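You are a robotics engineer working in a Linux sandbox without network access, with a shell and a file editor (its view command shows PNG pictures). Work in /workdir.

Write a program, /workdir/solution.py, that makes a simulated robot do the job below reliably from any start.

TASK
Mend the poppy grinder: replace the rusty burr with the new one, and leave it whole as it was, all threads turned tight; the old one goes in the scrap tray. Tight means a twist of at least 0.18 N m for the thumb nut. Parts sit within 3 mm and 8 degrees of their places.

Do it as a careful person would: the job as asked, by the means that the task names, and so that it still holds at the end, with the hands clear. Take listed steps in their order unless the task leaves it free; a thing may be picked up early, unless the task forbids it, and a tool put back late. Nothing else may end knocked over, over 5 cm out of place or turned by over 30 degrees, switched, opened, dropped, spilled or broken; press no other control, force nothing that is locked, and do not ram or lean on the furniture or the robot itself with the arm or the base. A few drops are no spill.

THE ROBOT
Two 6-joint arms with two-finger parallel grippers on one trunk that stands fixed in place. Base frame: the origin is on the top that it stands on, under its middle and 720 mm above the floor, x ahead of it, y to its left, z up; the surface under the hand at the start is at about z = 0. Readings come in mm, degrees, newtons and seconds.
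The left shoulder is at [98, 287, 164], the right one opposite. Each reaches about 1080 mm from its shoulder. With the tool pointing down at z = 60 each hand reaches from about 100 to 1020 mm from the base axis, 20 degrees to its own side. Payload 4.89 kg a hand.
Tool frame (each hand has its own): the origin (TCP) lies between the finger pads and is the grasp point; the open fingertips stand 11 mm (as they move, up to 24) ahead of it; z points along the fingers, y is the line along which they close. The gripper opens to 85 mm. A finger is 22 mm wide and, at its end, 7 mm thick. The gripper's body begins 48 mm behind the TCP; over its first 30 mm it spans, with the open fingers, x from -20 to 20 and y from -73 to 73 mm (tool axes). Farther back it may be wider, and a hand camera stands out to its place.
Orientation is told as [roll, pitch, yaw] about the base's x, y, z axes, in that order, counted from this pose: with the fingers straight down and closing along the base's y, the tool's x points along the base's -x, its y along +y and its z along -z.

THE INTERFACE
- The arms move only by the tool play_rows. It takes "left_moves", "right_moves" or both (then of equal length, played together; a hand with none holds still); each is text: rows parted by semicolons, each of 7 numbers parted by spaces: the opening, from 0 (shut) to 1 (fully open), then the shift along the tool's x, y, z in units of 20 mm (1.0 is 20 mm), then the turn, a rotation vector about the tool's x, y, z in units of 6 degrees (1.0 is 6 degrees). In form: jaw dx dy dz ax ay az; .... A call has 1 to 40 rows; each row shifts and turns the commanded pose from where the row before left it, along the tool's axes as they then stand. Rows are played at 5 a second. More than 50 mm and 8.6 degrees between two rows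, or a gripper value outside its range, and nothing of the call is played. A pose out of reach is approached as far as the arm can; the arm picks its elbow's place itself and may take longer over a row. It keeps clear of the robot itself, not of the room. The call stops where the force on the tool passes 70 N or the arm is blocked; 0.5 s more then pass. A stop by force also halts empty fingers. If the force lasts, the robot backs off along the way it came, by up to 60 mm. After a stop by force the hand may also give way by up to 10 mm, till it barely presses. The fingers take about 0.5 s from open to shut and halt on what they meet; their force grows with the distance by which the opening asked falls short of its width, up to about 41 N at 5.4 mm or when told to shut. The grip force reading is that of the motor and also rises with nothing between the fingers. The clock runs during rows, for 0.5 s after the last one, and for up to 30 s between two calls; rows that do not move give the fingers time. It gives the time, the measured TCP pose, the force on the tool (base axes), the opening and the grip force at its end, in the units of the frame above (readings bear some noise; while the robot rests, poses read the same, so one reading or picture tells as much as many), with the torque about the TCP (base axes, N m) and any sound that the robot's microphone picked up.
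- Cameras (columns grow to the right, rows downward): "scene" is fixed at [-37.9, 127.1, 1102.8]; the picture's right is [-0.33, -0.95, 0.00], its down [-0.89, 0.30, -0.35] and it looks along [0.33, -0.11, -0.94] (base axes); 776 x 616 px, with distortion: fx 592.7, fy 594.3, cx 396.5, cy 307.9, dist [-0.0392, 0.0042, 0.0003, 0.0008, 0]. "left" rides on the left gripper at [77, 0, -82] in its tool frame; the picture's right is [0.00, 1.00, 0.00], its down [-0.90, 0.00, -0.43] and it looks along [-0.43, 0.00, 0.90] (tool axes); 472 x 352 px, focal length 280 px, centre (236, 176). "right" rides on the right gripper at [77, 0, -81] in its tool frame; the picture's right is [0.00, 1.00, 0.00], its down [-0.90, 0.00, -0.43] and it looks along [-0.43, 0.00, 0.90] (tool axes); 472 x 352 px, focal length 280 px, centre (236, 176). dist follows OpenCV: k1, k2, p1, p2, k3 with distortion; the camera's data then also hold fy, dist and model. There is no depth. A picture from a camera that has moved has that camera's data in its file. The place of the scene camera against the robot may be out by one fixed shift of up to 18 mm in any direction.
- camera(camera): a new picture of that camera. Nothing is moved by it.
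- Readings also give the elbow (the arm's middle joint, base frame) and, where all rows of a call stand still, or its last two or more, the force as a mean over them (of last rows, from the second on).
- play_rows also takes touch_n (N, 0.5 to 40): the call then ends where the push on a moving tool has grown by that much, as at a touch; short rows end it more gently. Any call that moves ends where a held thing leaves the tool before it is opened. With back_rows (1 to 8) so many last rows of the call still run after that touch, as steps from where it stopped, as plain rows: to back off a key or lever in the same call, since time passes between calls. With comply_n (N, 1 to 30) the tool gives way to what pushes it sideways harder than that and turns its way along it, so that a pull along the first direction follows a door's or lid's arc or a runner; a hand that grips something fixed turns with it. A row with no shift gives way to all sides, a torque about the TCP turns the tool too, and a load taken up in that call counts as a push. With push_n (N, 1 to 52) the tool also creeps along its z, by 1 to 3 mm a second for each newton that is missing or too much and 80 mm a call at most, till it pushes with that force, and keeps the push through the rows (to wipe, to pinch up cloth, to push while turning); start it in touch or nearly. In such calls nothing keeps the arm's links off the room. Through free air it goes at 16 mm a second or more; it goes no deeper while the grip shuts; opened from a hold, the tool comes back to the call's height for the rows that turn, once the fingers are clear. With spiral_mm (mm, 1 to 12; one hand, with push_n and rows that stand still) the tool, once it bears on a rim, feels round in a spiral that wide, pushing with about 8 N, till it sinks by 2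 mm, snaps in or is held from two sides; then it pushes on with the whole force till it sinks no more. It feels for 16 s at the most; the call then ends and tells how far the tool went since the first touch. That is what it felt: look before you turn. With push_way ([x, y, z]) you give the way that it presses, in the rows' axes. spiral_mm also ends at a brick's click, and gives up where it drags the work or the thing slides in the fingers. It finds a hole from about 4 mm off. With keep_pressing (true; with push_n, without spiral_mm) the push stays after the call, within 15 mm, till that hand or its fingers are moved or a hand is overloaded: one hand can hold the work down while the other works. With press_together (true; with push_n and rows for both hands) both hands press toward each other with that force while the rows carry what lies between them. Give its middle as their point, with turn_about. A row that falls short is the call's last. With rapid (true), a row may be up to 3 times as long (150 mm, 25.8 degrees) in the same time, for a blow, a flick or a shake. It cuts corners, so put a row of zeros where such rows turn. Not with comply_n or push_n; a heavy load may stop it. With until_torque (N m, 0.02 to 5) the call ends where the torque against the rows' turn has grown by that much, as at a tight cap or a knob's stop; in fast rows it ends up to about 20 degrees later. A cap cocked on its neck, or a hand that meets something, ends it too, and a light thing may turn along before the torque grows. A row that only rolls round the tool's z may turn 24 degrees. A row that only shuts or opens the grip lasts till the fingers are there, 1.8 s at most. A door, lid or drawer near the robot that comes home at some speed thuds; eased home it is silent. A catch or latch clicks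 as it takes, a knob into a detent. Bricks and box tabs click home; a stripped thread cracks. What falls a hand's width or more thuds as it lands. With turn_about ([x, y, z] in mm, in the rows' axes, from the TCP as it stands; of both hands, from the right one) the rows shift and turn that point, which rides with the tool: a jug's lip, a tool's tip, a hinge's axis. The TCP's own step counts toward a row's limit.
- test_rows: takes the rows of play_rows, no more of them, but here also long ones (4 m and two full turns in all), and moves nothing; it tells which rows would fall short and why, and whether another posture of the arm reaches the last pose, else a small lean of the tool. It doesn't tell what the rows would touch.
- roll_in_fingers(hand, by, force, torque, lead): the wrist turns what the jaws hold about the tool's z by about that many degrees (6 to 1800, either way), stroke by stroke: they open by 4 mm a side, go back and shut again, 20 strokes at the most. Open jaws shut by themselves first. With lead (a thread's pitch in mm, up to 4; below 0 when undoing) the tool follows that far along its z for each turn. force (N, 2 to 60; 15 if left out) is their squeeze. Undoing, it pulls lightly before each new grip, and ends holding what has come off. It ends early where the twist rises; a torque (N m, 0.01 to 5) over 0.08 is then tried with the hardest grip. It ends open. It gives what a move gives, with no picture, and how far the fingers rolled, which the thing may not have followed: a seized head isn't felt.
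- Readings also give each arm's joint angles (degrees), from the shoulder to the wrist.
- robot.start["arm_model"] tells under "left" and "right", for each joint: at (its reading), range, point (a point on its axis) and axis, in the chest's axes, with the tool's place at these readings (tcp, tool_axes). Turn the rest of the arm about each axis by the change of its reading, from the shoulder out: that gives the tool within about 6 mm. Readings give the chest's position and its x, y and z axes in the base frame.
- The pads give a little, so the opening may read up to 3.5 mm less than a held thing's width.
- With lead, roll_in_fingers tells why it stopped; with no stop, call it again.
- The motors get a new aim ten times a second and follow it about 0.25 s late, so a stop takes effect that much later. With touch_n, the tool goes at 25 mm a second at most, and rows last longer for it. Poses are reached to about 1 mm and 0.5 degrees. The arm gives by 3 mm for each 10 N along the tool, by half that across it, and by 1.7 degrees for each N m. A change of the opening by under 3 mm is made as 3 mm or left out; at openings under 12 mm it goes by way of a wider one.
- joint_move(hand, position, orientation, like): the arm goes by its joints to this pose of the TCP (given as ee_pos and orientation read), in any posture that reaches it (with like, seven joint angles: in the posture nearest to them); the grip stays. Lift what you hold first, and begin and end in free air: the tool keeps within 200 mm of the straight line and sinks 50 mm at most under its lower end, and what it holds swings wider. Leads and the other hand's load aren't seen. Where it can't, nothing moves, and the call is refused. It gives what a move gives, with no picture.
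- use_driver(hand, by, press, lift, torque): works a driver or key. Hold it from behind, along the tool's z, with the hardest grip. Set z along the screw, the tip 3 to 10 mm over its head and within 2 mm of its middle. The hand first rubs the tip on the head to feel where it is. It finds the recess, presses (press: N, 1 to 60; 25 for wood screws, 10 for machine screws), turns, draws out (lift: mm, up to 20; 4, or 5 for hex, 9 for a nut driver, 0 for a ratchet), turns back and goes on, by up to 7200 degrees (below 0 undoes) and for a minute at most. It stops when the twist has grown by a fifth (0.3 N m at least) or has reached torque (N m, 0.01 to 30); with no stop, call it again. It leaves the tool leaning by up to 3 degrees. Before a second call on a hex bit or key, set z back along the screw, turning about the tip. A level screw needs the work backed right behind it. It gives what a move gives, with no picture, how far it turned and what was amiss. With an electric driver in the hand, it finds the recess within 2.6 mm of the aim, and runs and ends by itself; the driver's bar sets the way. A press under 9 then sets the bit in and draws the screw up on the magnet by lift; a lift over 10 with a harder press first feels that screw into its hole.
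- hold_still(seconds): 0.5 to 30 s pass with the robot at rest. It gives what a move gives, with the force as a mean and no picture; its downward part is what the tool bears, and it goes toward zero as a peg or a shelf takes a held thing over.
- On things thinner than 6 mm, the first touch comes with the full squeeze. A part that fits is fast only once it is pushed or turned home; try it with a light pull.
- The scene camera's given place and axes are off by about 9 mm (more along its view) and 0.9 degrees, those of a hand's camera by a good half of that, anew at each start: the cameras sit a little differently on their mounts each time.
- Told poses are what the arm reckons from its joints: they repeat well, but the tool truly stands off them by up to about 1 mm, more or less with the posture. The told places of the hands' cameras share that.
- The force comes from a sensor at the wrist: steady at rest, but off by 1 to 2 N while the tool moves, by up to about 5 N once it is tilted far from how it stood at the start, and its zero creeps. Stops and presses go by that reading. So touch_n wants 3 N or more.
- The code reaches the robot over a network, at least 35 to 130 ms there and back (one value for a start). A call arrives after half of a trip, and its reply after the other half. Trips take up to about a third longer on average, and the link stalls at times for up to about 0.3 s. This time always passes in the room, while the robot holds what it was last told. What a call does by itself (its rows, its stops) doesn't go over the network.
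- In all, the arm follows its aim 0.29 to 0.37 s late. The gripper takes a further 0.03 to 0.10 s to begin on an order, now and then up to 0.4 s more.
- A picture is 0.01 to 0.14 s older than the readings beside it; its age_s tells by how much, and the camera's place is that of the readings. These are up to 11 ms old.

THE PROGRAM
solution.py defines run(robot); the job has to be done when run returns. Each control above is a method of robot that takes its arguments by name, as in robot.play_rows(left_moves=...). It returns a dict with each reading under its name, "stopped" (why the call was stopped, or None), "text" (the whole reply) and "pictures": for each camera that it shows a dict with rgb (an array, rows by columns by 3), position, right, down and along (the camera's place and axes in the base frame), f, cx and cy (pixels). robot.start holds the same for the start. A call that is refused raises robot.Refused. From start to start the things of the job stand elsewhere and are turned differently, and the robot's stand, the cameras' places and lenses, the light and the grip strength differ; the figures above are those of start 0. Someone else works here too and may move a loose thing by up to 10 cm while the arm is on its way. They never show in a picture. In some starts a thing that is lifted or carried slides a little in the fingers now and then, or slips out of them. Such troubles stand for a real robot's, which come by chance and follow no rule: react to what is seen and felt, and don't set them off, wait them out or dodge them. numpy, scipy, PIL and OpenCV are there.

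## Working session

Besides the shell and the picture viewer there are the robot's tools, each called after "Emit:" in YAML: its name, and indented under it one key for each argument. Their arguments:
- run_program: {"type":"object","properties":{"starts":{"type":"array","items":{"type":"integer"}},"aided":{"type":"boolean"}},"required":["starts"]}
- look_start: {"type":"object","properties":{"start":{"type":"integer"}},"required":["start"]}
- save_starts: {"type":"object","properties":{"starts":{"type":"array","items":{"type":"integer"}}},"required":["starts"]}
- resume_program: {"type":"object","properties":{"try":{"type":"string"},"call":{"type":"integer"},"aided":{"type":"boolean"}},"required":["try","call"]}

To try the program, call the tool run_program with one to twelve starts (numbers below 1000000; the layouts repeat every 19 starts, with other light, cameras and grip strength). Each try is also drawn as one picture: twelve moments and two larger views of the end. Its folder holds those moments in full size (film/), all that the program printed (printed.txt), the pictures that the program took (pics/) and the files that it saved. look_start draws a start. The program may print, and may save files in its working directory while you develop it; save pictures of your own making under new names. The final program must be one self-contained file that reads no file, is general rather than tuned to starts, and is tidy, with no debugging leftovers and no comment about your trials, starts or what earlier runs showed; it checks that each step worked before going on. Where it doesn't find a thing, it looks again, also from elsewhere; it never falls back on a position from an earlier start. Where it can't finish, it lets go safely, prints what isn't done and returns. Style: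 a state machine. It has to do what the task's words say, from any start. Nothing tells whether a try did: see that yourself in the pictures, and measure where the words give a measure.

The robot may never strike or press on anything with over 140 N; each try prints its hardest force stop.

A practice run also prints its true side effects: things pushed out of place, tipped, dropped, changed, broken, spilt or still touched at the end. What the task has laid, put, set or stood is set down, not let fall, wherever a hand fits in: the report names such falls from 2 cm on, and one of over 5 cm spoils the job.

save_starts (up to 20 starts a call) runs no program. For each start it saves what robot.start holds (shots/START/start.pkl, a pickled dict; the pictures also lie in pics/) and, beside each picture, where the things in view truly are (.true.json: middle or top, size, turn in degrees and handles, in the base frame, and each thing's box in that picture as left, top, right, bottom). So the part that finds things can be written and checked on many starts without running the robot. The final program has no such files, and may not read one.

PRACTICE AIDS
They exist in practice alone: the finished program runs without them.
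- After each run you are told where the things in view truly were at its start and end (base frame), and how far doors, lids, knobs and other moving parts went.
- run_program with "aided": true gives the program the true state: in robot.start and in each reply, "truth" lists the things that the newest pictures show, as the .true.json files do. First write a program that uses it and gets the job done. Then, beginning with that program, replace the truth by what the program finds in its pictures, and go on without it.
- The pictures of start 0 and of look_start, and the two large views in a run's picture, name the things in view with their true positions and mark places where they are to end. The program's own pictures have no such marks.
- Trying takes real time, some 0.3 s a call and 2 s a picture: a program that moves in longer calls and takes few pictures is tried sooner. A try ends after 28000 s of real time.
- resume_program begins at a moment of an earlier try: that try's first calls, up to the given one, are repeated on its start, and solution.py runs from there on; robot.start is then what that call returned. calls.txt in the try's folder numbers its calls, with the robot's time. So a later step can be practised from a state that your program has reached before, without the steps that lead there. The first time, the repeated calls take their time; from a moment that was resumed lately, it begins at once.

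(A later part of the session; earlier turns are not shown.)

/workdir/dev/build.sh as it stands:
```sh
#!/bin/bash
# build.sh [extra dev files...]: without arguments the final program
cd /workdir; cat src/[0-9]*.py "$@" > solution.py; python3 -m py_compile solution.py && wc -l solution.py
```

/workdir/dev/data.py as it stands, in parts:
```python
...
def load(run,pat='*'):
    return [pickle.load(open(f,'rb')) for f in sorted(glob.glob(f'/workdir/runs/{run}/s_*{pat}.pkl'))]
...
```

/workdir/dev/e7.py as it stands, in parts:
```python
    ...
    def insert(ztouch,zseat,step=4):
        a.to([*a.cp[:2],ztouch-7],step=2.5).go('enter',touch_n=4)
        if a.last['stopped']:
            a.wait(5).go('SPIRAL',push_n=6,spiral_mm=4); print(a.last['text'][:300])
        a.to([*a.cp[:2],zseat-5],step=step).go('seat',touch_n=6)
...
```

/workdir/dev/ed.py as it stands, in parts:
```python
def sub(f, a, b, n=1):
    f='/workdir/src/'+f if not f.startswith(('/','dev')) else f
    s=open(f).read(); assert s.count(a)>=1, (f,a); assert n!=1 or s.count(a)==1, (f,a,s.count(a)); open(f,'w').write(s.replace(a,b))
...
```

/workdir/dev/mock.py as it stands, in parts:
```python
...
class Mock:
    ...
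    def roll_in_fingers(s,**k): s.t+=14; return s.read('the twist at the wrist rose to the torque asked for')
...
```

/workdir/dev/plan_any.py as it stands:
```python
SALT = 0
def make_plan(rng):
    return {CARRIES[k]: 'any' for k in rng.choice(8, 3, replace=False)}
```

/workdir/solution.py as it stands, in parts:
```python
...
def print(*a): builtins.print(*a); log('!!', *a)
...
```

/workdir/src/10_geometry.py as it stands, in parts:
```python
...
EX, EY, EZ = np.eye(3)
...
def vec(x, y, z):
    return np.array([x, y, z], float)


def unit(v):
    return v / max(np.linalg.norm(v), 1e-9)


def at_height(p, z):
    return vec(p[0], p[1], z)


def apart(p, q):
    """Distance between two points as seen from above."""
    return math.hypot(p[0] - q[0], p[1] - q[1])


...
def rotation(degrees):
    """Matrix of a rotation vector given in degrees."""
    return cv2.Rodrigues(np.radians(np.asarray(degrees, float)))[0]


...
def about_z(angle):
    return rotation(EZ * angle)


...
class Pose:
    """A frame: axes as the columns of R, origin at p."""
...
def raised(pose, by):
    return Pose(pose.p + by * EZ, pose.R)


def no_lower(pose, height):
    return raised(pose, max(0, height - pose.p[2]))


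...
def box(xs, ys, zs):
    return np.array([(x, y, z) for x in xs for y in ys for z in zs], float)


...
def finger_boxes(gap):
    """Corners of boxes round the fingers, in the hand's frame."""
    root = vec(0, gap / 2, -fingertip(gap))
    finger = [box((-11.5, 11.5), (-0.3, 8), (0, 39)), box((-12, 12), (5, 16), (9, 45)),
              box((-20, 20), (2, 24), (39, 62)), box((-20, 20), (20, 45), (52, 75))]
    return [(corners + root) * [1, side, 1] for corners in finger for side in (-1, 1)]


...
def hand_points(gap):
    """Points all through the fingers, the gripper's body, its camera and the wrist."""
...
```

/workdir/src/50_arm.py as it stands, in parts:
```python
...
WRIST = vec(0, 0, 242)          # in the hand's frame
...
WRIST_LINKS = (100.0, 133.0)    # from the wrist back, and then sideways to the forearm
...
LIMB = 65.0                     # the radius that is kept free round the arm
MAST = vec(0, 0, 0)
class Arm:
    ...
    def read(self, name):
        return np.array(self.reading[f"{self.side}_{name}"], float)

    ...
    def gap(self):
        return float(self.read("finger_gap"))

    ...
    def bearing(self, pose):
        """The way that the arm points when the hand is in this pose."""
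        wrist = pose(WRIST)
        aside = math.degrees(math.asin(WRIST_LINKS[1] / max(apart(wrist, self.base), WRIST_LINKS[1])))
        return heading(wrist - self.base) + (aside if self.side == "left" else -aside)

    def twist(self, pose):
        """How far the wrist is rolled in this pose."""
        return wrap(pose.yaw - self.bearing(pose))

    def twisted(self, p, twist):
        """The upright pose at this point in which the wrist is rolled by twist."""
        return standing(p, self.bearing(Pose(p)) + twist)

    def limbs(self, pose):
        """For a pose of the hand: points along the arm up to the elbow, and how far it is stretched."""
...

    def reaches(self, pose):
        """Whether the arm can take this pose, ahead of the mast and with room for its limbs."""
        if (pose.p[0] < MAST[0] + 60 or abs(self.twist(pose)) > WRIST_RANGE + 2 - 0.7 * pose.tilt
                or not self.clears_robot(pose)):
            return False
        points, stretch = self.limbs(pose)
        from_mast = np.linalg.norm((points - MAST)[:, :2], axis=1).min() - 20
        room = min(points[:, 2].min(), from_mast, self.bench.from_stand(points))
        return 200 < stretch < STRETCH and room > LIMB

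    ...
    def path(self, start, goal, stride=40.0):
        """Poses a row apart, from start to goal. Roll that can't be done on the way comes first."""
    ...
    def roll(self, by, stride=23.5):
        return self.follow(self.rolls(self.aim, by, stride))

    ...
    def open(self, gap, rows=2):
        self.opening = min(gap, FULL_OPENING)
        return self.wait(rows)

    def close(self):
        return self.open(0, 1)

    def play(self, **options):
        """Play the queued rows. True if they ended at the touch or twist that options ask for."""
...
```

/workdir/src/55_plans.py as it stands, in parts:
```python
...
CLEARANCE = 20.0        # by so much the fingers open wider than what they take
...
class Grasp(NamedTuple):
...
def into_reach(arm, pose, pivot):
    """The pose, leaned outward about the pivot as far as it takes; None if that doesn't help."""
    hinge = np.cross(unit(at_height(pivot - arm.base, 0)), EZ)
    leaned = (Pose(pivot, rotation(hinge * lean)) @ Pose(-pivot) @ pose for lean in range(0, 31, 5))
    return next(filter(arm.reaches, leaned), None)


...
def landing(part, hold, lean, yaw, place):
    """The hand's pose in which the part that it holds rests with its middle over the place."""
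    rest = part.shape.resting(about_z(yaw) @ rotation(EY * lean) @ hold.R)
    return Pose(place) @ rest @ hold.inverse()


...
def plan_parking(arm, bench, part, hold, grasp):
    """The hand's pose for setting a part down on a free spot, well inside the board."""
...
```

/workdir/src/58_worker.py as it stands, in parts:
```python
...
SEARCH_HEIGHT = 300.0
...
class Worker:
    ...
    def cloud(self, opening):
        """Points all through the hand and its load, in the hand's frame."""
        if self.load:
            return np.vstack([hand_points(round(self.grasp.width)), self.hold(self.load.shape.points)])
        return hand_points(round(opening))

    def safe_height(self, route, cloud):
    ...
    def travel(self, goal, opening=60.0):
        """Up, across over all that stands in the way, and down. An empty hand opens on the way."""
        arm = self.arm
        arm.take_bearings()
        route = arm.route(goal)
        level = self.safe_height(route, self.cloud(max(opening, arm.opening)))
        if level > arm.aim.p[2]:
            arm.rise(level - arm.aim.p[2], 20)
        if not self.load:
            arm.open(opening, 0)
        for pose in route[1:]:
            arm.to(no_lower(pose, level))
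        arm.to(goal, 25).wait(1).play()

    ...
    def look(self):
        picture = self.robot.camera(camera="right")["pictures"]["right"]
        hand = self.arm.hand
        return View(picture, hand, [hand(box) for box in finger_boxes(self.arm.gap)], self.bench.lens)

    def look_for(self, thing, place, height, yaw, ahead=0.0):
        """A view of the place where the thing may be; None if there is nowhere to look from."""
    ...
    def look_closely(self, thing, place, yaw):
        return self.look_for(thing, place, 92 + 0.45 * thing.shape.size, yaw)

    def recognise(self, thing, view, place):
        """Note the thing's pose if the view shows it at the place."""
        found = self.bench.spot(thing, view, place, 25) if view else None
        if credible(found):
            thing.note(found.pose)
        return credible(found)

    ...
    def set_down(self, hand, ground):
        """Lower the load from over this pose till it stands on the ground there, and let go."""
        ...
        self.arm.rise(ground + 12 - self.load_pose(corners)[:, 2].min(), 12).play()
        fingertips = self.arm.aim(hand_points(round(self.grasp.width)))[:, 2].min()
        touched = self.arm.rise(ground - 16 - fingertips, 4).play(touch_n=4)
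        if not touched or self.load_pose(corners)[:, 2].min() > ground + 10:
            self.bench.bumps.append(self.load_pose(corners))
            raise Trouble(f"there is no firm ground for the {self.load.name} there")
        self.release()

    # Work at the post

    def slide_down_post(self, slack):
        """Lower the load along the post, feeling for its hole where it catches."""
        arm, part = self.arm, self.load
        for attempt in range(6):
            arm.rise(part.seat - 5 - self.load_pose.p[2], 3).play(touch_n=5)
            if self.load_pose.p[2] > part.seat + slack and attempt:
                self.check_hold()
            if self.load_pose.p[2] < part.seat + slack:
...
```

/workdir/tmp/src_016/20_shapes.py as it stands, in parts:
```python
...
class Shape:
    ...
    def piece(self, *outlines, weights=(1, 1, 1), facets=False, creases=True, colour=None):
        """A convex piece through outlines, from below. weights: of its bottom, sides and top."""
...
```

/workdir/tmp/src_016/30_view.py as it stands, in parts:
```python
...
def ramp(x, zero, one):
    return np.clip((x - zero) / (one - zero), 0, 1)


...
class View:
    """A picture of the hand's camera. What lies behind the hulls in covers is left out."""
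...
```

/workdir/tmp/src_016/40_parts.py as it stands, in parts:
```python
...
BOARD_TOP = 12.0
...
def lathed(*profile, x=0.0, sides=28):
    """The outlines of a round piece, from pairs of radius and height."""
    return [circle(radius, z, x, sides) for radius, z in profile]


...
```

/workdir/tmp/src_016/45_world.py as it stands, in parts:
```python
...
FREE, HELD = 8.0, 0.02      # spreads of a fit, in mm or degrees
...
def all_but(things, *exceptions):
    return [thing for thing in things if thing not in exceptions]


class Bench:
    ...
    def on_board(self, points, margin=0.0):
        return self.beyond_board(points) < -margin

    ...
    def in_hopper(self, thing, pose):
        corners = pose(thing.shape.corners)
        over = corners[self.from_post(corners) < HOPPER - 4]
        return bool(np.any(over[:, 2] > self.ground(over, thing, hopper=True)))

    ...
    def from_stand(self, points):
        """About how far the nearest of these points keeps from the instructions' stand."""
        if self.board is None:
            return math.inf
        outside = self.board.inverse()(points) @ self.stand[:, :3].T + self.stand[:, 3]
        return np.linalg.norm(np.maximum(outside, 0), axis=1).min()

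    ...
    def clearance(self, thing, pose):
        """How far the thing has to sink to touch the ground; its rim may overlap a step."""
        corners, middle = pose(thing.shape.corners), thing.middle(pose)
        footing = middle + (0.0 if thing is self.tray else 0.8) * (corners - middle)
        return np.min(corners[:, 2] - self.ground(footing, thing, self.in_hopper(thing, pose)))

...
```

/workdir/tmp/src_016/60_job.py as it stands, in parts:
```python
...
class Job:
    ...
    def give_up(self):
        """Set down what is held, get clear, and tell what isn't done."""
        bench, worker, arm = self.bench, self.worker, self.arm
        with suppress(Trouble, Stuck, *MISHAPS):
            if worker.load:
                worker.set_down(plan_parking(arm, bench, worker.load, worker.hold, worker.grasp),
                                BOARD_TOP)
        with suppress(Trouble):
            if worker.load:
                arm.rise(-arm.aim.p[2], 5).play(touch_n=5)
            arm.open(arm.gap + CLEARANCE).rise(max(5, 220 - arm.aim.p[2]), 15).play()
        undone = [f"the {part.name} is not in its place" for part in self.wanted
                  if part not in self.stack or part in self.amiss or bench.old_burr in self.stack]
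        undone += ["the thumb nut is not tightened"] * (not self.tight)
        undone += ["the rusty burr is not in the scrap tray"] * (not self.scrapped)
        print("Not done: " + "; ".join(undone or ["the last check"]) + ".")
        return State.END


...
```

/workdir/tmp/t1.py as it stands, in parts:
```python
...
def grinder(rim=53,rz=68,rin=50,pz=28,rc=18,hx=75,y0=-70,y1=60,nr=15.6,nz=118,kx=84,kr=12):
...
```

```bash
cd /workdir && awk 'length>104{print FILENAME":"FNR": "length}' src/*.py; cat src/20_shapes.py src/30_view.py src/35_search.py
```

```text
src/20_shapes.py:5: 115
src/40_parts.py:93: 107
src/45_world.py:150: 105
src/45_world.py:210: 106
src/45_world.py:224: 107
src/55_plans.py:89: 106
src/58_worker.py:38: 105
src/60_job.py:392: 107
# --------------------------------------------------------------------------
# Shapes: convex pieces, with the edges and colours that show on them
# --------------------------------------------------------------------------

UPWARD = {"steel": 0.98, "hole": 0.8, "glint": 0.8}   # bright metal mirrors: these show only on faces that look up


def circle(radius, z, x=0.0, sides=28, phase=0.0):
    a = np.radians(phase + np.arange(sides) * 360.0 / sides)
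    return np.c_[x + radius * np.cos(a), radius * np.sin(a), np.full(sides, z)]


def hexagon(flats, z):
    return circle(flats / math.sqrt(3), z, sides=6, phase=30)


def rectangle(x0, x1, y0, y1, z, corner=0.0):
    points = []
    for k, (x, y) in enumerate([(x1 - corner, y1 - corner), (x0 + corner, y1 - corner),
                                (x0 + corner, y0 + corner), (x1 - corner, y0 + corner)]):
        for a in np.linspace(0, 90, 6 if corner else 1):
            points.append(vec(x, y, z) + corner * towards(90 * k + a))
    return np.array(points)


class Shape:
    """A thing's looks in its own frame; cue names a colour that it always shows."""

    def __init__(self, spacing, cue=None):
        self.spacing, self.cue = spacing, cue
        self.hulls = []
        self.solids = []
        # One row an edge point: place, direction, the two faces' normals, crease?, weight.
        self.edges = np.zeros((0, 14))
        # Name of a colour -> rows of place, normal, weight.
        self.paint = {}

    @cached_property
    def corners(self):
        return np.vstack(self.hulls)

    @cached_property
    def points(self):
        return np.vstack([self.corners, self.edges[::3, :3]])

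    @cached_property
    def middle(self):
        return (self.corners.min(0) + self.corners.max(0)) / 2

    @cached_property
    def size(self):
        return np.ptp(self.corners, axis=0).max()

    def _edge(self, a, b, face, other, crease, weight):
        length = np.linalg.norm(b - a)
        n = max(1, round(length / self.spacing))
        share = weight * length / n / self.spacing
        rows = [[*(a + (b - a) * (i + 0.5) / n), *unit(b - a), *face, *other, crease, share]
                for i in range(n)]
        if weight:
            self.edges = np.vstack([self.edges, rows])

    def piece(self, *outlines, weights=(1, 1, 1), facets=False, creases=True, colour=None):
        """A convex piece through outlines, from below. weights: of its bottom, sides and top."""
        bottom, side, top = weights
        rings = np.array(outlines)
        ahead = np.roll(rings, -1, 1)
        walls = np.cross((ahead - rings)[:-1], np.diff(rings, axis=0))
        walls /= np.linalg.norm(walls, axis=2, keepdims=True)
        n = rings.shape[1]
        faces = [[-EZ] * n, *walls, [EZ] * n]
        for k, weight in enumerate([bottom, *[side] * (len(walls) - 1), top]):
            for i in range(n):
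                self._edge(rings[k, i], ahead[k, i], faces[k][i], faces[k + 1][i],
                           creases and k in (0, len(walls)), weight)
        for k, i in np.ndindex(walls.shape[:2]):
            self._edge(rings[k, i], rings[k + 1, i], walls[k, i], walls[k, i - 1], facets, side)
        if colour:
            k = np.argmax(np.diff(rings[:, 0, 2]))
            for i in range(1, n, 2):
                self.spot(colour, (rings + ahead)[k:k + 2, i].mean(0) / 2, walls[k, i], 2 / n)
        normals = np.vstack([*walls, -EZ, EZ])
        self.solids.append((normals, np.sum(normals * np.vstack([*rings[:-1], *rings[[0, -1], 0]]), 1)))
        self.hulls.append(np.vstack(rings))
        return self

    def line(self, outline, normal=EZ, weight=1.0):
        """A closed line drawn on a face, such as the mouth of a hole."""
        for a, b in zip(outline, np.roll(outline, -1, 0)):
            self._edge(a, b, normal, normal, True, weight)
        return self

    def spot(self, colour, points, normal=EZ, weight=1.0):
        points = np.atleast_2d(points)
        rows = [[*p, *normal, weight / len(points)] for p in points]
        self.paint[colour] = np.vstack([self.paint.get(colour, np.zeros((0, 7))), rows])
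        return self

    def hides(self, points, eye):
        """Which of these points lie behind one of the pieces, seen from eye."""
        hidden = np.zeros(len(points), bool)
        for normals, offsets in self.solids:
            outside = points @ normals.T - (offsets - 0.3)
            rate = (eye - points) @ normals.T
            t = -outside / np.where(np.abs(rate) < 1e-9, 1e-9, rate)
            enter = np.where(rate < 0, t, 0).max(1)
            leave = np.where(rate >= 0, t, 1).min(1)
            hidden |= leave > enter + 1e-3
        return hidden

    def visible_edges(self, eye):
        e = self.edges
        ray = eye - e[:, :3]
        first, second = np.sum(ray * e[:, 6:9], 1) > 0, np.sum(ray * e[:, 9:12], 1) > 0
        e = e[(first ^ second) | ((e[:, 12] > 0) & first & second)]
        return e[~self.hides(e[:, :3], eye)]

    def visible_paint(self, pose, eye):
        """For each colour: its name, and the places and weights of the spots that show it."""
        eye = pose.inverse()(eye)
        for colour, rows in self.paint.items():
            ray = eye - rows[:, :3]
            facing = np.sum(ray * rows[:, 3:6], 1) / np.linalg.norm(ray, axis=1)
            keep = (facing > 0.25) & ~self.hides(rows[:, :3], eye)
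            keep &= rows[:, 3:6] @ pose.R[2] > UPWARD.get(colour, -2)
            yield colour, pose(rows[keep, :3]), rows[keep, 6] * facing[keep]

    def resting(self, R):
        """The pose turned by R, with the middle over the origin and the lowest point at z = 0."""
        corners = self.corners @ R.T
        return Pose(-at_height((corners.min(0) + corners.max(0)) / 2, corners[:, 2].min()), R)


# --------------------------------------------------------------------------
# Pictures and model fitting
# --------------------------------------------------------------------------

WAYS = 8


def ramp(x, zero, one):
    return np.clip((x - zero) / (one - zero), 0, 1)


def sample(image, u, v):
    return cv2.remap(image, u.astype(np.float32), v.astype(np.float32), cv2.INTER_LINEAR,
                     borderMode=cv2.BORDER_REPLICATE)


def pick(image, pixels):
    """The image's values at the nearest pixels."""
    u, v = np.clip(np.round(pixels), 0, np.array(image.shape[1::-1]) - 1).astype(int).T
    return image[v, u]


def colour_maps(rgb, free):
    """How much each pixel looks like each of the things' colours, 0 to 1."""
    r, g, b = np.log(cv2.GaussianBlur(rgb, (0, 0), 0.7) + 6).transpose(2, 0, 1)
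    light = (r + g + b) / 3
    light -= np.median(light[free])
    violet = (r + b) / 2 - g
    grey = ramp(np.abs(r - b), 0.45, 0.3)
    red = ramp(r - g, 0.33, 0.45)
    closed = cv2.morphologyEx(light, cv2.MORPH_CLOSE, np.ones((21, 21), np.uint8))
    streaks = cv2.morphologyEx(np.maximum(light, -0.8), cv2.MORPH_TOPHAT, np.ones((7, 7), np.uint8))
    return {
        "blue": ramp(b - g, 0.08, 0.18) * ramp(b - r, 0.1, 0.2),
        "red": red,
        "brass": ramp(g - b, 0.45, 0.7) * ramp(r - g, 0.45, 0.35),
        "black": np.maximum(ramp(light, -0.4, -0.9) * ramp(violet, -0.02, 0.03) * grey,
                            ramp(light, -1.4, -1.9) * (1 - red)),
        "steel": ramp(violet, 0.005, 0.03) * ramp(np.abs(r - b), 0.25, 0.15) * ramp(light, -1.5, -1.1),
        "hole": ramp(closed - light, 0.3, 0.8),
        "glint": ramp(cv2.blur(streaks, (7, 7)), 0.03, 0.12),
    }


def edge_maps(tone):
    """For each of the WAYS directions, how well an edge across it shows at each pixel."""
    gx = cv2.Sobel(tone, cv2.CV_32F, 1, 0, scale=0.125)
    gy = cv2.Sobel(tone, cv2.CV_32F, 0, 1, scale=0.125)
    xx, yy, xy = (gx * gx).mean(2), (gy * gy).mean(2), (gx * gy).mean(2)
    size, way = np.sqrt(xx + yy), 0.5 * np.arctan2(2 * xy, xx - yy)
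    crest = size / (cv2.dilate(size, np.ones((3, 3), np.uint8)) + 1e-6)
    strength = size ** 2 / (size ** 2 + 0.022 ** 2) * crest ** 2
    return [strength * np.cos(way - k * np.pi / WAYS) ** 8 for k in range(WAYS)]


def colour_share(found, seen, edges):
    """The share of a shape's colours that is found; where few can be seen, its edges stand in."""
    return (found + 0.06 * np.minimum(1.3 * edges, 1)) / (seen + 0.06)


class Support(NamedTuple):
    """How well a picture bears a pose out, 0 to 1 each."""

    edges: float
    colour: float
    in_view: float

    @property
    def score(self):
        return 0.6 * self.edges + 0.4 * self.colour


class Lens:
    """What is learnt about the hand camera: how it truly sits, and its colour cast."""

    def __init__(self):
        self.offset = Pose()
        self.gain = np.ones(3, np.float32)


class View:
    """A picture of the hand's camera. What lies behind the hulls in covers is left out."""

    def __init__(self, picture, hand, covers, lens, zoom=1.0):
        self.picture, self.hand, self.covers, self.lens = picture, hand, covers, lens
        self.rgb = cv2.resize(picture["rgb"], None, fx=zoom, fy=zoom, interpolation=cv2.INTER_AREA)
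        self.f = picture["f"] * zoom
        self.centre = (np.array([picture["cx"], picture["cy"]]) + 0.5) * zoom - 0.5
        axes = np.column_stack([picture["right"], picture["down"], picture["along"]])
        self.told = Pose(picture["position"], Rotation.from_matrix(axes).as_matrix())
        self.tone = cv2.GaussianBlur(np.log(self.rgb.astype(np.float32) + 25), (0, 0), 0.7)
        self.free = np.zeros(self.rgb.shape[:2], np.uint8)
        self.free[2:-2, 2:-2] = 255
        self._cover(covers)

    def _cover(self, hulls):
        for corners in hulls:
            pixels = np.round(np.clip(self.project(corners), -5e3, 5e3)).astype(np.int32)
            cv2.fillConvexPoly(self.free, cv2.convexHull(pixels), 0)

    @property
    def camera(self):
        return self.told @ self.lens.offset

    @cached_property
    def colours(self):
        return colour_maps(self.rgb.astype(np.float32) * self.lens.gain, self.free > 0)

    def without(self, hulls):
        view = copy(self)
        view.covers, view.free, view.colours = [*self.covers, *hulls], self.free.copy(), self.colours
        view._cover(hulls)
        return view

    def zoomed(self, zoom):
        return View(self.picture, self.hand, self.covers, self.lens, zoom)

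    def project(self, points):
        c = self.camera.inverse()(points)
        return self.centre + self.f * c[..., :2] / np.maximum(c[..., 2:], 1.0)

    def scale(self, point):
        """Pixels to the millimetre at this point."""
        return self.f / max(self.camera.inverse()(point)[2], 1.0)

    def shows(self, pixels):
        return pick(self.free, pixels) > 250

    def outline(self, shape, pose):
        """The shape's edges in this picture: points, pixels, normals there, weights."""
        edges = shape.visible_edges(pose.inverse()(self.camera.p))
        points = pose(edges[:, :3])
        pixels = self.project(points)
        along = self.project(points + edges[:, 3:6] @ pose.R.T) - pixels
        length = np.linalg.norm(along, axis=1) + 1e-9
        normals = along[:, ::-1] * [1, -1] / length[:, None]
        return points, pixels, normals, edges[:, 13] * length / self.scale(pose.p)

    def nearest_edges(self, pixels, normals, reach):
        """Along each normal: the distance to the likeliest edge, and how clear it is."""
        steps = np.arange(-reach - 1.5, reach + 1.6, 0.5)
        line = pixels[:, None] + normals[:, None] * steps[:, None]
        aside = (normals[:, ::-1] * [1, -1])[:, None]
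        rows = [sample(self.tone, *(line + k * aside).transpose(2, 0, 1)) for k in (-1, 0, 1)]
        profile = sum(rows) / 3
        across = np.sqrt(((profile[:, 2:] - profile[:, :-2]) ** 2).mean(2))
        lengthwise = np.sqrt(((rows[2] - rows[0])[:, 1:-1] ** 2).mean(2)) / 2
        left, middle, right = across[:, :-2], across[:, 1:-1], across[:, 2:]
        clear = middle ** 2 / (middle ** 2 + 0.025 ** 2 + 3 * lengthwise[:, 1:-1] ** 2)
        clear *= (middle >= left) & (middle > right)
        steps = steps[2:-2]
        best = np.argmax(clear * middle ** 0.25 * np.exp(-0.7 * (steps / reach) ** 2), 1)
        at = np.arange(len(best)), best
        bend = np.minimum(left[at] - 2 * middle[at] + right[at], -1e-9)
        nudge = np.clip(0.5 * (left[at] - right[at]) / bend, -1, 1)
        return steps[best] + 0.5 * nudge, clear[at]

    def misfit(self, shape, pose, reach):
        """Edge points, how far each is off in pixels, its pixels per mm of shift, its weight."""
        points, pixels, normals, weights = self.outline(shape, pose)
        keep = self.shows(pixels)
        if not keep.any():
            return np.zeros((0, 3)), np.zeros(0), np.zeros((0, 3)), np.zeros(0)
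        points, pixels, normals = points[keep], pixels[keep], normals[keep]
        off, clear = self.nearest_edges(pixels, normals, reach)
        camera = self.camera
        depth = camera.inverse()(points)[:, 2:]
        slope = np.c_[normals * self.f, -np.sum(normals * (pixels - self.centre), 1)] / depth
        return points, off, slope @ camera.R.T, weights[keep] * clear

    def support(self, shape, pose):
        _, pixels, normals, weights = self.outline(shape, pose)
        shown = weights * self.shows(pixels)
        if shown.sum() < 3:
            return Support(0.0, 0.0, 0.0)
        off, clear = self.nearest_edges(pixels, normals, 1.5)
        edges = shown @ (clear * np.exp(-0.5 * off ** 2)) / shown.sum()
        found = seen = 0.0
        for colour, points, shares in shape.visible_paint(pose, self.camera.p):
            spots = self.project(points)
            shares = shares * self.shows(spots)
            found, seen = found + shares @ pick(self.colours[colour], spots), seen + shares.sum()
        return Support(edges, colour_share(found, seen, edges), shown.sum() / weights.sum())


def solve_robustly(jacobian, off, weights, prior, drift, tolerance):
    """Least squares that ignores stray edges. prior: 1 / spread; drift: way come so far."""
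    step = np.zeros(len(prior))
    for _ in range(4):
        w = weights / (1 + ((off - jacobian @ step) / tolerance) ** 2) ** 2
        step = np.linalg.solve((jacobian.T * w) @ jacobian + np.diag(prior ** 2),
                               (jacobian.T * w) @ off - prior ** 2 * drift)
    return step


def motion_jacobian(points, slope, frame):
    """Pixels per mm of shift and per degree of turn, along and about the frame's axes."""
    return np.c_[slope @ frame.R, np.radians(np.cross(points - frame.p, slope)) @ frame.R]


def nudged(pose, step):
    return pose @ Pose(step[:3], rotation(step[3:]))


def fit(shape, pose, views, spread, reaches=(4, 3, 2, 1.5), level=False):
    """Move the pose onto the pictures' edges. spread bounds shift and turn, in its own axes or,
    with level, in the base's."""
    prior, drift = 1 / np.array(spread, float), np.zeros(6)
    for reach in reaches:
        points, off, slope, weights = map(
            np.concatenate, zip(*(view.misfit(shape, pose, reach) for view in views)))
        frame = Pose(pose.p) if level else pose
        step = solve_robustly(motion_jacobian(points, slope, frame), off, weights, prior, drift,
                              0.6 * reach)
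        pose, drift = Pose(frame(step[:3]), rotation(frame.R @ step[3:]) @ pose.R), drift + step
    return pose


def calibrate(shape, pose, views, lens):
    """Fit a standing thing's pose and the camera's seat together to views from all round."""
    prior = 1 / np.array([50, 50, 0.05, 0.05, 0.05, 20, 5, 5, 8, 0.5, 0.5, 0.5])
    drift = np.zeros(12)
    for reach in (12, 10, 8, 6, 4, 3, 2, 2, 1.5):
        rows = []
        for view in views:
            points, off, slope, weights = view.misfit(shape, pose, reach)
            rows.append((np.c_[motion_jacobian(points, slope, pose),
                               -motion_jacobian(points, slope, view.camera)], off, weights))
        step = solve_robustly(*map(np.concatenate, zip(*rows)), prior, drift, 0.6 * reach)
        pose, lens.offset = nudged(pose, step[:6]), nudged(lens.offset, step[6:])
        drift += step
    return pose


def top(scored, count=None):
    """So many of the best pairs of a score and a pose."""
    return sorted(scored, key=lambda entry: -entry[0])[:count]


class Scanner:
    """Slides a shape over a coarse copy of a view to find where it might be."""

    UNSEEN = 0.15

    def __init__(self, view, middle):
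        self.view = view = view.zoomed(min(1.0, 0.85 / view.scale(middle)))
        edges = [cv2.GaussianBlur(cv2.dilate(image, np.ones((3, 3), np.uint8)), (0, 0), 0.8)
                 for image in edge_maps(view.tone)]
        self.busy = np.max(edges, 0) * (view.free > 0)
        edges = [1.25 * image - 0.7 * cv2.blur(image, (11, 11)) for image in edges]
        self.layers = {colour: WAYS + k for k, colour in enumerate(view.colours)}
        self.maps = np.array(edges + [cv2.blur(image, (3, 3)) for image in view.colours.values()],
                             np.float32)
        self.maps[:, view.free == 0] = self.UNSEEN

    def scores(self, shape, pose, shifts):
        """The evidence of edges and colours for the pose, moved by each of the shifts."""
        view, camera = self.view, self.view.camera
        points, _, normals, weights = view.outline(shape, pose)
        ways = np.round(np.arctan2(normals[:, 1], normals[:, 0]) * WAYS / np.pi).astype(int) % WAYS
        every = slice(None, None, 1 + len(points) // 70)
        edges = [(points[every], ways[every], weights[every])]
        paint = [(spots, np.full(len(spots), self.layers[colour]), shares)
                 for colour, spots, shares in shape.visible_paint(pose, camera.p)]
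        _, height, width = self.maps.shape

        def gather(terms):
            points, layers, weights = map(np.concatenate, zip(*terms))
            x, y, z = (camera.inverse()(points).T[:, None].astype(np.float32)
                       + (shifts @ camera.R).T[:, :, None].astype(np.float32))
            z = np.float32(view.f) / np.maximum(z, 1)
            u = np.clip(x * z + float(view.centre[0] + 0.5), 0, width - 1).astype(np.int32)
            v = np.clip(y * z + float(view.centre[1] + 0.5), 0, height - 1).astype(np.int32)
            return self.maps[layers, v, u] @ weights, weights.sum() + 1e-9

        share = np.divide(*gather(edges))
        return Support(share, colour_share(*gather(paint), share), 1.0).score

    def best(self, shape, poses, shifts, count):
        """For the count likeliest of the poses: the score and the pose at its best shift."""
        found = []
        for pose in poses:
            scores = self.scores(shape, pose, shifts)
            found.append((scores.max(), Pose(shifts[scores.argmax()]) @ pose))
        return top(found, count)

    def candidates(self, shape, rests, places, count):
        """The likeliest poses of the shape, resting in one of these ways on one of the places."""
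        view = self.view
        if len(places):
            span = 1 + round(shape.size * view.scale(places.mean(0)))
            pixels = view.project(places + 15 * EZ)
            keep = pick(cv2.blur(self.busy, (span, span)), pixels) > 0.08
            if shape.cue:
                cue = view.colours[shape.cue] * (view.free > 0)
                keep &= pick(cv2.blur(cue.astype(np.float32), (span, span)), pixels) > 0.012
            places = places[keep]
        if not len(places):
            return []
        size = 0.3 * np.linalg.norm(view.camera.p - places.mean(0))
        cells = np.floor((places - places.min(0)) / size) @ [1, 1000, 0]
        found = []
        for cell in np.unique(cells):
            group = places[cells == cell]
            middle = group.mean(0)
            found += self.best(shape, [Pose(middle) @ rest for rest in rests], group - middle, 3)
        return [pose for _, pose in top(found, count)]


def grid(middle, radius, step=2.5):
    """Points on a level grid, within the radius of the middle."""
    ticks = np.arange(-radius, radius + 0.1, step)
    x, y = (axis.ravel() for axis in np.meshgrid(ticks, ticks))
    return (np.c_[x, y, np.zeros(len(x))] + middle)[np.hypot(x, y) <= radius]
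```

```bash
cd /workdir && awk 'length>100{print FILENAME":"FNR": "$0}' src/*.py
```

```text
src/10_geometry.py:145:         clouds.append(box(*(np.linspace(a, b, 2 + int((b - a) / spacing)) for a, b in zip(low, high))))
src/20_shapes.py:5: UPWARD = {"steel": 0.98, "hole": 0.8, "glint": 0.8}   # bright metal mirrors: these show only on faces that look up
src/20_shapes.py:83:         self.solids.append((normals, np.sum(normals * np.vstack([*rings[:-1], *rings[[0, -1], 0]]), 1)))
src/30_view.py:39:         "steel": ramp(violet, 0.005, 0.03) * ramp(np.abs(r - b), 0.25, 0.15) * ramp(light, -1.5, -1.1),
src/30_view.py:111:         view.covers, view.free, view.colours = [*self.covers, *hulls], self.free.copy(), self.colours
src/40_parts.py:19: ALL, OVERHANG, POST, NONE = slice(6), slice(3, 6), slice(5, 6), slice(0)    # of the grinder's pieces
src/40_parts.py:93:     shape.piece(*lathed((20.5, 0), (22, 4.5), (13.6, 25.5)), weights=(0.7, 1, 0), colour=colour or "glint")
src/45_world.py:150:         """Lists of rough poses: as it was, upright, tipped over the board's edge, fallen, propped up."""
src/45_world.py:196:         return askew < 3 and abs(self.clearance(thing, pose)) < 2.5 and not self.in_hopper(thing, pose)
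src/45_world.py:210:         handicap = 0.02 * (pose.slant > 45) + 0.04 * (not flat) + 0.07 * (not self.on_board(pose.p, -120))
src/45_world.py:224:         starts = [Pose(along * unit(eye - middle)) @ pose for pose in poses for along in range(-12, 13, 6)]
src/45_world.py:234:         poses = [Pose(at_height(self.grinder.p, part.seat), about_z(yaw + turn) @ rotation(EY * droop))
src/45_world.py:256:             spread = [0.3 * play, 0.3 * play, 3, 0.8 * play, 0.8 * play, play if part.period else HELD]
src/50_arm.py:20:         bases = {name: vec(*robot.start["arm_model"][name]["point"][0]) for name in ("left", "right")}
src/50_arm.py:42:         aside = math.degrees(math.asin(WRIST_LINKS[1] / max(apart(wrist, self.base), WRIST_LINKS[1])))
src/50_arm.py:54:         """For a pose of the hand: points along the arm up to the elbow, and how far it is stretched."""
src/50_arm.py:93:         return [self.aim, self.twisted(at_height(MAST + 200 * EX, goal.p[2]), self.twist(goal)), goal]
src/50_arm.py:188:             self.reading = self.robot.roll_in_fingers(hand=self.side, by=120, torque=torque, lead=lead)
src/55_plans.py:15:         self.bottoms, self.tops = np.array([(hull[:, 2].min(), hull[:, 2].max()) for hull in hulls]).T
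src/55_plans.py:52:     """A pose with a free view of a place that lies so far ahead, turned as near to yaw as may be."""
src/55_plans.py:89:                     yield Grasp(hand, part.girth, after, scrap, cost + (lean ** 2 + 2 * after ** 2) / 300)
src/55_plans.py:116:     """The same grasps of a ring, turned so that the fingers have to swing it round as they close."""
src/55_plans.py:234:     cloud = np.vstack([hand_points(round(grasp.width + CLEARANCE)), hold(bench.old_burr.shape.points)])
src/55_plans.py:235:     hands = (into_reach(arm, raised(landing(bench.old_burr, hold, grasp.lean, yaw, floor), 30), floor)
src/58_worker.py:28:             return np.vstack([hand_points(round(self.grasp.width)), self.hold(self.load.shape.points)])
src/58_worker.py:38:             while level < SEARCH_HEIGHT and bench.from_stand(arm.limbs(no_lower(pose, level))[0]) < LIMB:
src/58_worker.py:61:         return View(picture, hand, [hand(box) for box in finger_boxes(self.arm.gap)], self.bench.lens)
src/58_worker.py:87:         """Places where the thing may be: where it last was, then what is seen of it from higher up."""
src/58_worker.py:176:             arm.open(grasp.width + 10, 1).roll(-math.copysign(25, arm.twist(arm.aim))).close().play()
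src/60_job.py:220:             return apart(other.last_place, part.last_place) - (other.shape.size + part.shape.size) / 2
src/60_job.py:222:         loose = all_but(self.wanted + [self.bench.old_burr] * (not self.scrapped), part, *self.stack)
src/60_job.py:223:         return sorted((other for other in loose if other.pose is not None and gap(other) < 50), key=gap)
src/60_job.py:227:         worker.set_down(plan_parking(self.arm, self.bench, part, worker.hold, worker.grasp), BOARD_TOP)
src/60_job.py:392:             if thing.pose is not None and apart(thing.last_place, part.last_place) < 90 + thing.shape.size:
```

```bash
cd /workdir && python3 - <<'E'
import sys; sys.path.insert(0,'dev')
from ed import *
sub('10_geometry.py','''        clouds.append(box(*(np.linspace(a, b, 2 + int((b - a) / spacing)) for a, b in zip(low, high))))
''','''        counts = 2 + ((high - low) / spacing).astype(int)
        clouds.append(box(*map(np.linspace, low, high, counts)))
''')
sub('20_shapes.py','''UPWARD = {"steel": 0.98, "hole": 0.8, "glint": 0.8}   # bright metal mirrors: these show only on faces that look up
''','''# Bright metal mirrors its surroundings, so these colours show only on faces that look up.
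UPWARD = {"steel": 0.98, "hole": 0.8, "glint": 0.8}
''')
sub('20_shapes.py','''        self.solids.append((normals, np.sum(normals * np.vstack([*rings[:-1], *rings[[0, -1], 0]]), 1)))
''','''        anchors = np.vstack([*rings[:-1], *rings[[0, -1], 0]])
        self.solids.append((normals, np.sum(normals * anchors, 1)))
''')
sub('30_view.py','''        "steel": ramp(violet, 0.005, 0.03) * ramp(np.abs(r - b), 0.25, 0.15) * ramp(light, -1.5, -1.1),
''','''        "steel": (ramp(violet, 0.005, 0.03) * ramp(np.abs(r - b), 0.25, 0.15)
                  * ramp(light, -1.5, -1.1)),
''')
sub('30_view.py','''        view.covers, view.free, view.colours = [*self.covers, *hulls], self.free.copy(), self.colours
''','''        view.covers, view.free = [*self.covers, *hulls], self.free.copy()
        view.colours = self.colours
''')
sub('40_parts.py','''ALL, OVERHANG, POST, NONE = slice(6), slice(3, 6), slice(5, 6), slice(0)    # of the grinder's pieces
''','''# Selections of the grinder's pieces.
ALL, OVERHANG, POST, NONE = slice(6), slice(3, 6), slice(5, 6), slice(0)
''')
sub('40_parts.py','''    shape.piece(*lathed((20.5, 0), (22, 4.5), (13.6, 25.5)), weights=(0.7, 1, 0), colour=colour or "glint")
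''','''    shape.piece(*lathed((20.5, 0), (22, 4.5), (13.6, 25.5)), weights=(0.7, 1, 0),
                colour=colour or "glint")
''')
sub('45_world.py','''        """Lists of rough poses: as it was, upright, tipped over the board's edge, fallen, propped up."""
''','''        """Lists of rough poses: as it was, upright, tipped off the board, fallen, propped up."""
''')
sub('45_world.py','''        return askew < 3 and abs(self.clearance(thing, pose)) < 2.5 and not self.in_hopper(thing, pose)
''','''        return (askew < 3 and abs(self.clearance(thing, pose)) < 2.5
                and not self.in_hopper(thing, pose))
''')
sub('45_world.py','''        handicap = 0.02 * (pose.slant > 45) + 0.04 * (not flat) + 0.07 * (not self.on_board(pose.p, -120))
        handicap += 0.02 * np.clip(abs(self.clearance(thing, pose)) - 2, 0, 3)
''','''        handicap = (0.02 * (pose.slant > 45) + 0.04 * (not flat)
                    + 0.07 * (not self.on_board(pose.p, -120))
                    + 0.02 * np.clip(abs(self.clearance(thing, pose)) - 2, 0, 3))
''')
sub('45_world.py','''        starts = [Pose(along * unit(eye - middle)) @ pose for pose in poses for along in range(-12, 13, 6)]
''','''        starts = [Pose(along * unit(eye - middle)) @ pose
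                  for pose in poses for along in range(-12, 13, 6)]
''')
sub('45_world.py','''        poses = [Pose(at_height(self.grinder.p, part.seat), about_z(yaw + turn) @ rotation(EY * droop))
''','''        seat = at_height(self.grinder.p, part.seat)
        poses = [Pose(seat, about_z(yaw + turn) @ rotation(EY * droop))
''')
sub('45_world.py','''            spread = [0.3 * play, 0.3 * play, 3, 0.8 * play, 0.8 * play, play if part.period else HELD]
''','''            turn = play if part.period else HELD
            spread = [0.3 * play, 0.3 * play, 3, 0.8 * play, 0.8 * play, turn]
''')
sub('50_arm.py','''        bases = {name: vec(*robot.start["arm_model"][name]["point"][0]) for name in ("left", "right")}
''','''        model = robot.start["arm_model"]
        bases = {name: vec(*model[name]["point"][0]) for name in ("left", "right")}
''')
sub('50_arm.py','''        wrist = pose(WRIST)
        aside = math.degrees(math.asin(WRIST_LINKS[1] / max(apart(wrist, self.base), WRIST_LINKS[1])))
''','''        wrist, link = pose(WRIST), WRIST_LINKS[1]
        aside = math.degrees(math.asin(link / max(apart(wrist, self.base), link)))
''')
sub('50_arm.py','''        """For a pose of the hand: points along the arm up to the elbow, and how far it is stretched."""
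''','''        """For a pose of the hand: points along the arm up to the elbow, and the arm's stretch."""
''')
sub('50_arm.py','''        return [self.aim, self.twisted(at_height(MAST + 200 * EX, goal.p[2]), self.twist(goal)), goal]
''','''        ahead = at_height(MAST + 200 * EX, goal.p[2])
        return [self.aim, self.twisted(ahead, self.twist(goal)), goal]
''')
sub('50_arm.py','''            self.reading = self.robot.roll_in_fingers(hand=self.side, by=120, torque=torque, lead=lead)
''','''            self.reading = self.robot.roll_in_fingers(
                hand=self.side, by=120, torque=torque, lead=lead)
''')
sub('55_plans.py','''        self.bottoms, self.tops = np.array([(hull[:, 2].min(), hull[:, 2].max()) for hull in hulls]).T
''','''        self.bottoms = np.array([hull[:, 2].min() for hull in hulls])
        self.tops = np.array([hull[:, 2].max() for hull in hulls])
''')
sub('55_plans.py','''    """A pose with a free view of a place that lies so far ahead, turned as near to yaw as may be."""
''','''    """A pose with a free view of a place that lies so far ahead, turned about to this yaw."""
''')
sub('55_plans.py','''                    yield Grasp(hand, part.girth, after, scrap, cost + (lean ** 2 + 2 * after ** 2) / 300)
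''','''                    strain = (lean ** 2 + 2 * after ** 2) / 300
                    yield Grasp(hand, part.girth, after, scrap, cost + strain)
''')
sub('55_plans.py','''    """The same grasps of a ring, turned so that the fingers have to swing it round as they close."""
''','''    """The same grasps of a ring, turned so that the fingers swing it round as they close."""
''')
sub('55_plans.py','''    cloud = np.vstack([hand_points(round(grasp.width + CLEARANCE)), hold(bench.old_burr.shape.points)])
    hands = (into_reach(arm, raised(landing(bench.old_burr, hold, grasp.lean, yaw, floor), 30), floor)
             for yaw in range(0, 360, 20))
''','''    part = bench.old_burr
    cloud = np.vstack([hand_points(round(grasp.width + CLEARANCE)), hold(part.shape.points)])
    hands = (into_reach(arm, raised(landing(part, hold, grasp.lean, yaw, floor), 30), floor)
             for yaw in range(0, 360, 20))
''')
sub('58_worker.py','''        if self.load:
            return np.vstack([hand_points(round(self.grasp.width)), self.hold(self.load.shape.points)])
        return hand_points(round(opening))
''','''        if not self.load:
            return hand_points(round(opening))
        return np.vstack([hand_points(round(self.grasp.width)), self.hold(self.load.shape.points)])
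''')
sub('58_worker.py','''            while level < SEARCH_HEIGHT and bench.from_stand(arm.limbs(no_lower(pose, level))[0]) < LIMB:
''','''            while level < SEARCH_HEIGHT and not arm.clears_stand(no_lower(pose, level)):
''')
sub('50_arm.py','''    def reaches(self, pose):''','''    def clears_stand(self, pose):
        return self.bench.from_stand(self.limbs(pose)[0]) > LIMB

    def reaches(self, pose):''')
sub('58_worker.py','''        hand = self.arm.hand
        return View(picture, hand, [hand(box) for box in finger_boxes(self.arm.gap)], self.bench.lens)
''','''        hand = self.arm.hand
        fingers = [hand(corners) for corners in finger_boxes(self.arm.gap)]
        return View(picture, hand, fingers, self.bench.lens)
''')
sub('58_worker.py','''        """Places where the thing may be: where it last was, then what is seen of it from higher up."""
''','''        """Places where the thing may be: where it last was, then where it seems from higher up."""
''')
sub('58_worker.py','''            arm.open(grasp.width + 10, 1).roll(-math.copysign(25, arm.twist(arm.aim))).close().play()
''','''            onto_flats = -math.copysign(25, arm.twist(arm.aim))
            arm.open(grasp.width + 10, 1).roll(onto_flats).close().play()
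''')
sub('60_job.py','''            return apart(other.last_place, part.last_place) - (other.shape.size + part.shape.size) / 2

        loose = all_but(self.wanted + [self.bench.old_burr] * (not self.scrapped), part, *self.stack)
        return sorted((other for other in loose if other.pose is not None and gap(other) < 50), key=gap)
''','''            sizes = other.shape.size + part.shape.size
            return apart(other.last_place, part.last_place) - sizes / 2

        parts = self.wanted if self.scrapped else [*self.wanted, self.bench.old_burr]
        loose = [other for other in all_but(parts, part, *self.stack) if other.pose is not None]
        return sorted((other for other in loose if gap(other) < 50), key=gap)
''')
sub('60_job.py','''        worker.set_down(plan_parking(self.arm, self.bench, part, worker.hold, worker.grasp), BOARD_TOP)
        if not worker.recognise(part, worker.look_closely(part, part.last_place, self.arm.aim.yaw),
                                part.last_place):
''','''        worker.park()
        view = worker.look_closely(part, part.last_place, self.arm.aim.yaw)
        if not worker.recognise(part, view, part.last_place):
''')
sub('60_job.py','''                worker.set_down(plan_parking(arm, bench, worker.load, worker.hold, worker.grasp),
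                                BOARD_TOP)
''','''                worker.park()
''')
sub('58_worker.py','''    # Work at the post
''','''    def park(self):
        hand = plan_parking(self.arm, self.bench, self.load, self.hold, self.grasp)
        self.set_down(hand, BOARD_TOP)

    # Work at the post
''')
sub('60_job.py','''            if thing.pose is not None and apart(thing.last_place, part.last_place) < 90 + thing.shape.size:
''','''            reach = 90 + thing.shape.size
            if thing.pose is not None and apart(thing.last_place, part.last_place) < reach:
''')
E
awk 'length>100{print FILENAME":"FNR": "$0}' src/*.py; python3 dev/mock.py | grep -c Done; dev/build.sh; python3 -m pyflakes solution.py 2>&1 | head; python3 - <<'E'
import ast,re,collections
s=open('/workdir/solution.py').read(); t=ast.parse(s)
names=set()
for n in ast.walk(t):
    if isinstance(n,(ast.FunctionDef,ast.ClassDef)): names.add(n.name)
for n in t.body:
    if isinstance(n,ast.Assign):
        for x in ast.walk(n.targets[0]):
            if isinstance(x,ast.Name): names.add(x.id)
for n in sorted(names):
    if len(re.findall(r'\b'+n+r'\b',s))<2: print('once',n)
# unused locals
for f in ast.walk(t):
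    if isinstance(f,ast.FunctionDef):
        st={x.id for x in ast.walk(f) if isinstance(x,ast.Name) and isinstance(x.ctx,ast.Store)}|{a.arg for a in f.args.args}
        ld={x.id for x in ast.walk(f) if isinstance(x,ast.Name) and isinstance(x.ctx,ast.Load)}
        u=st-ld-{'_','self'}
        if u: print(f.name,u)
E
```

```text
4
2250 solution.py
python3.13: No module named pyflakes
once __call__
once __matmul__
once choose
once fetch
once give_up
once inspect
once make_room
once mount
once put_aside
once recover
once screw_down
once start_thread
once survey
once take_off
once take_stock
once tighten
once unscrew
```

```bash
cd /workdir && cp -r src tmp/src_017 && dev/build.sh dev/wrap.py dev/inject.py dev/plan_any.py
```

```text
2371 solution.py
```

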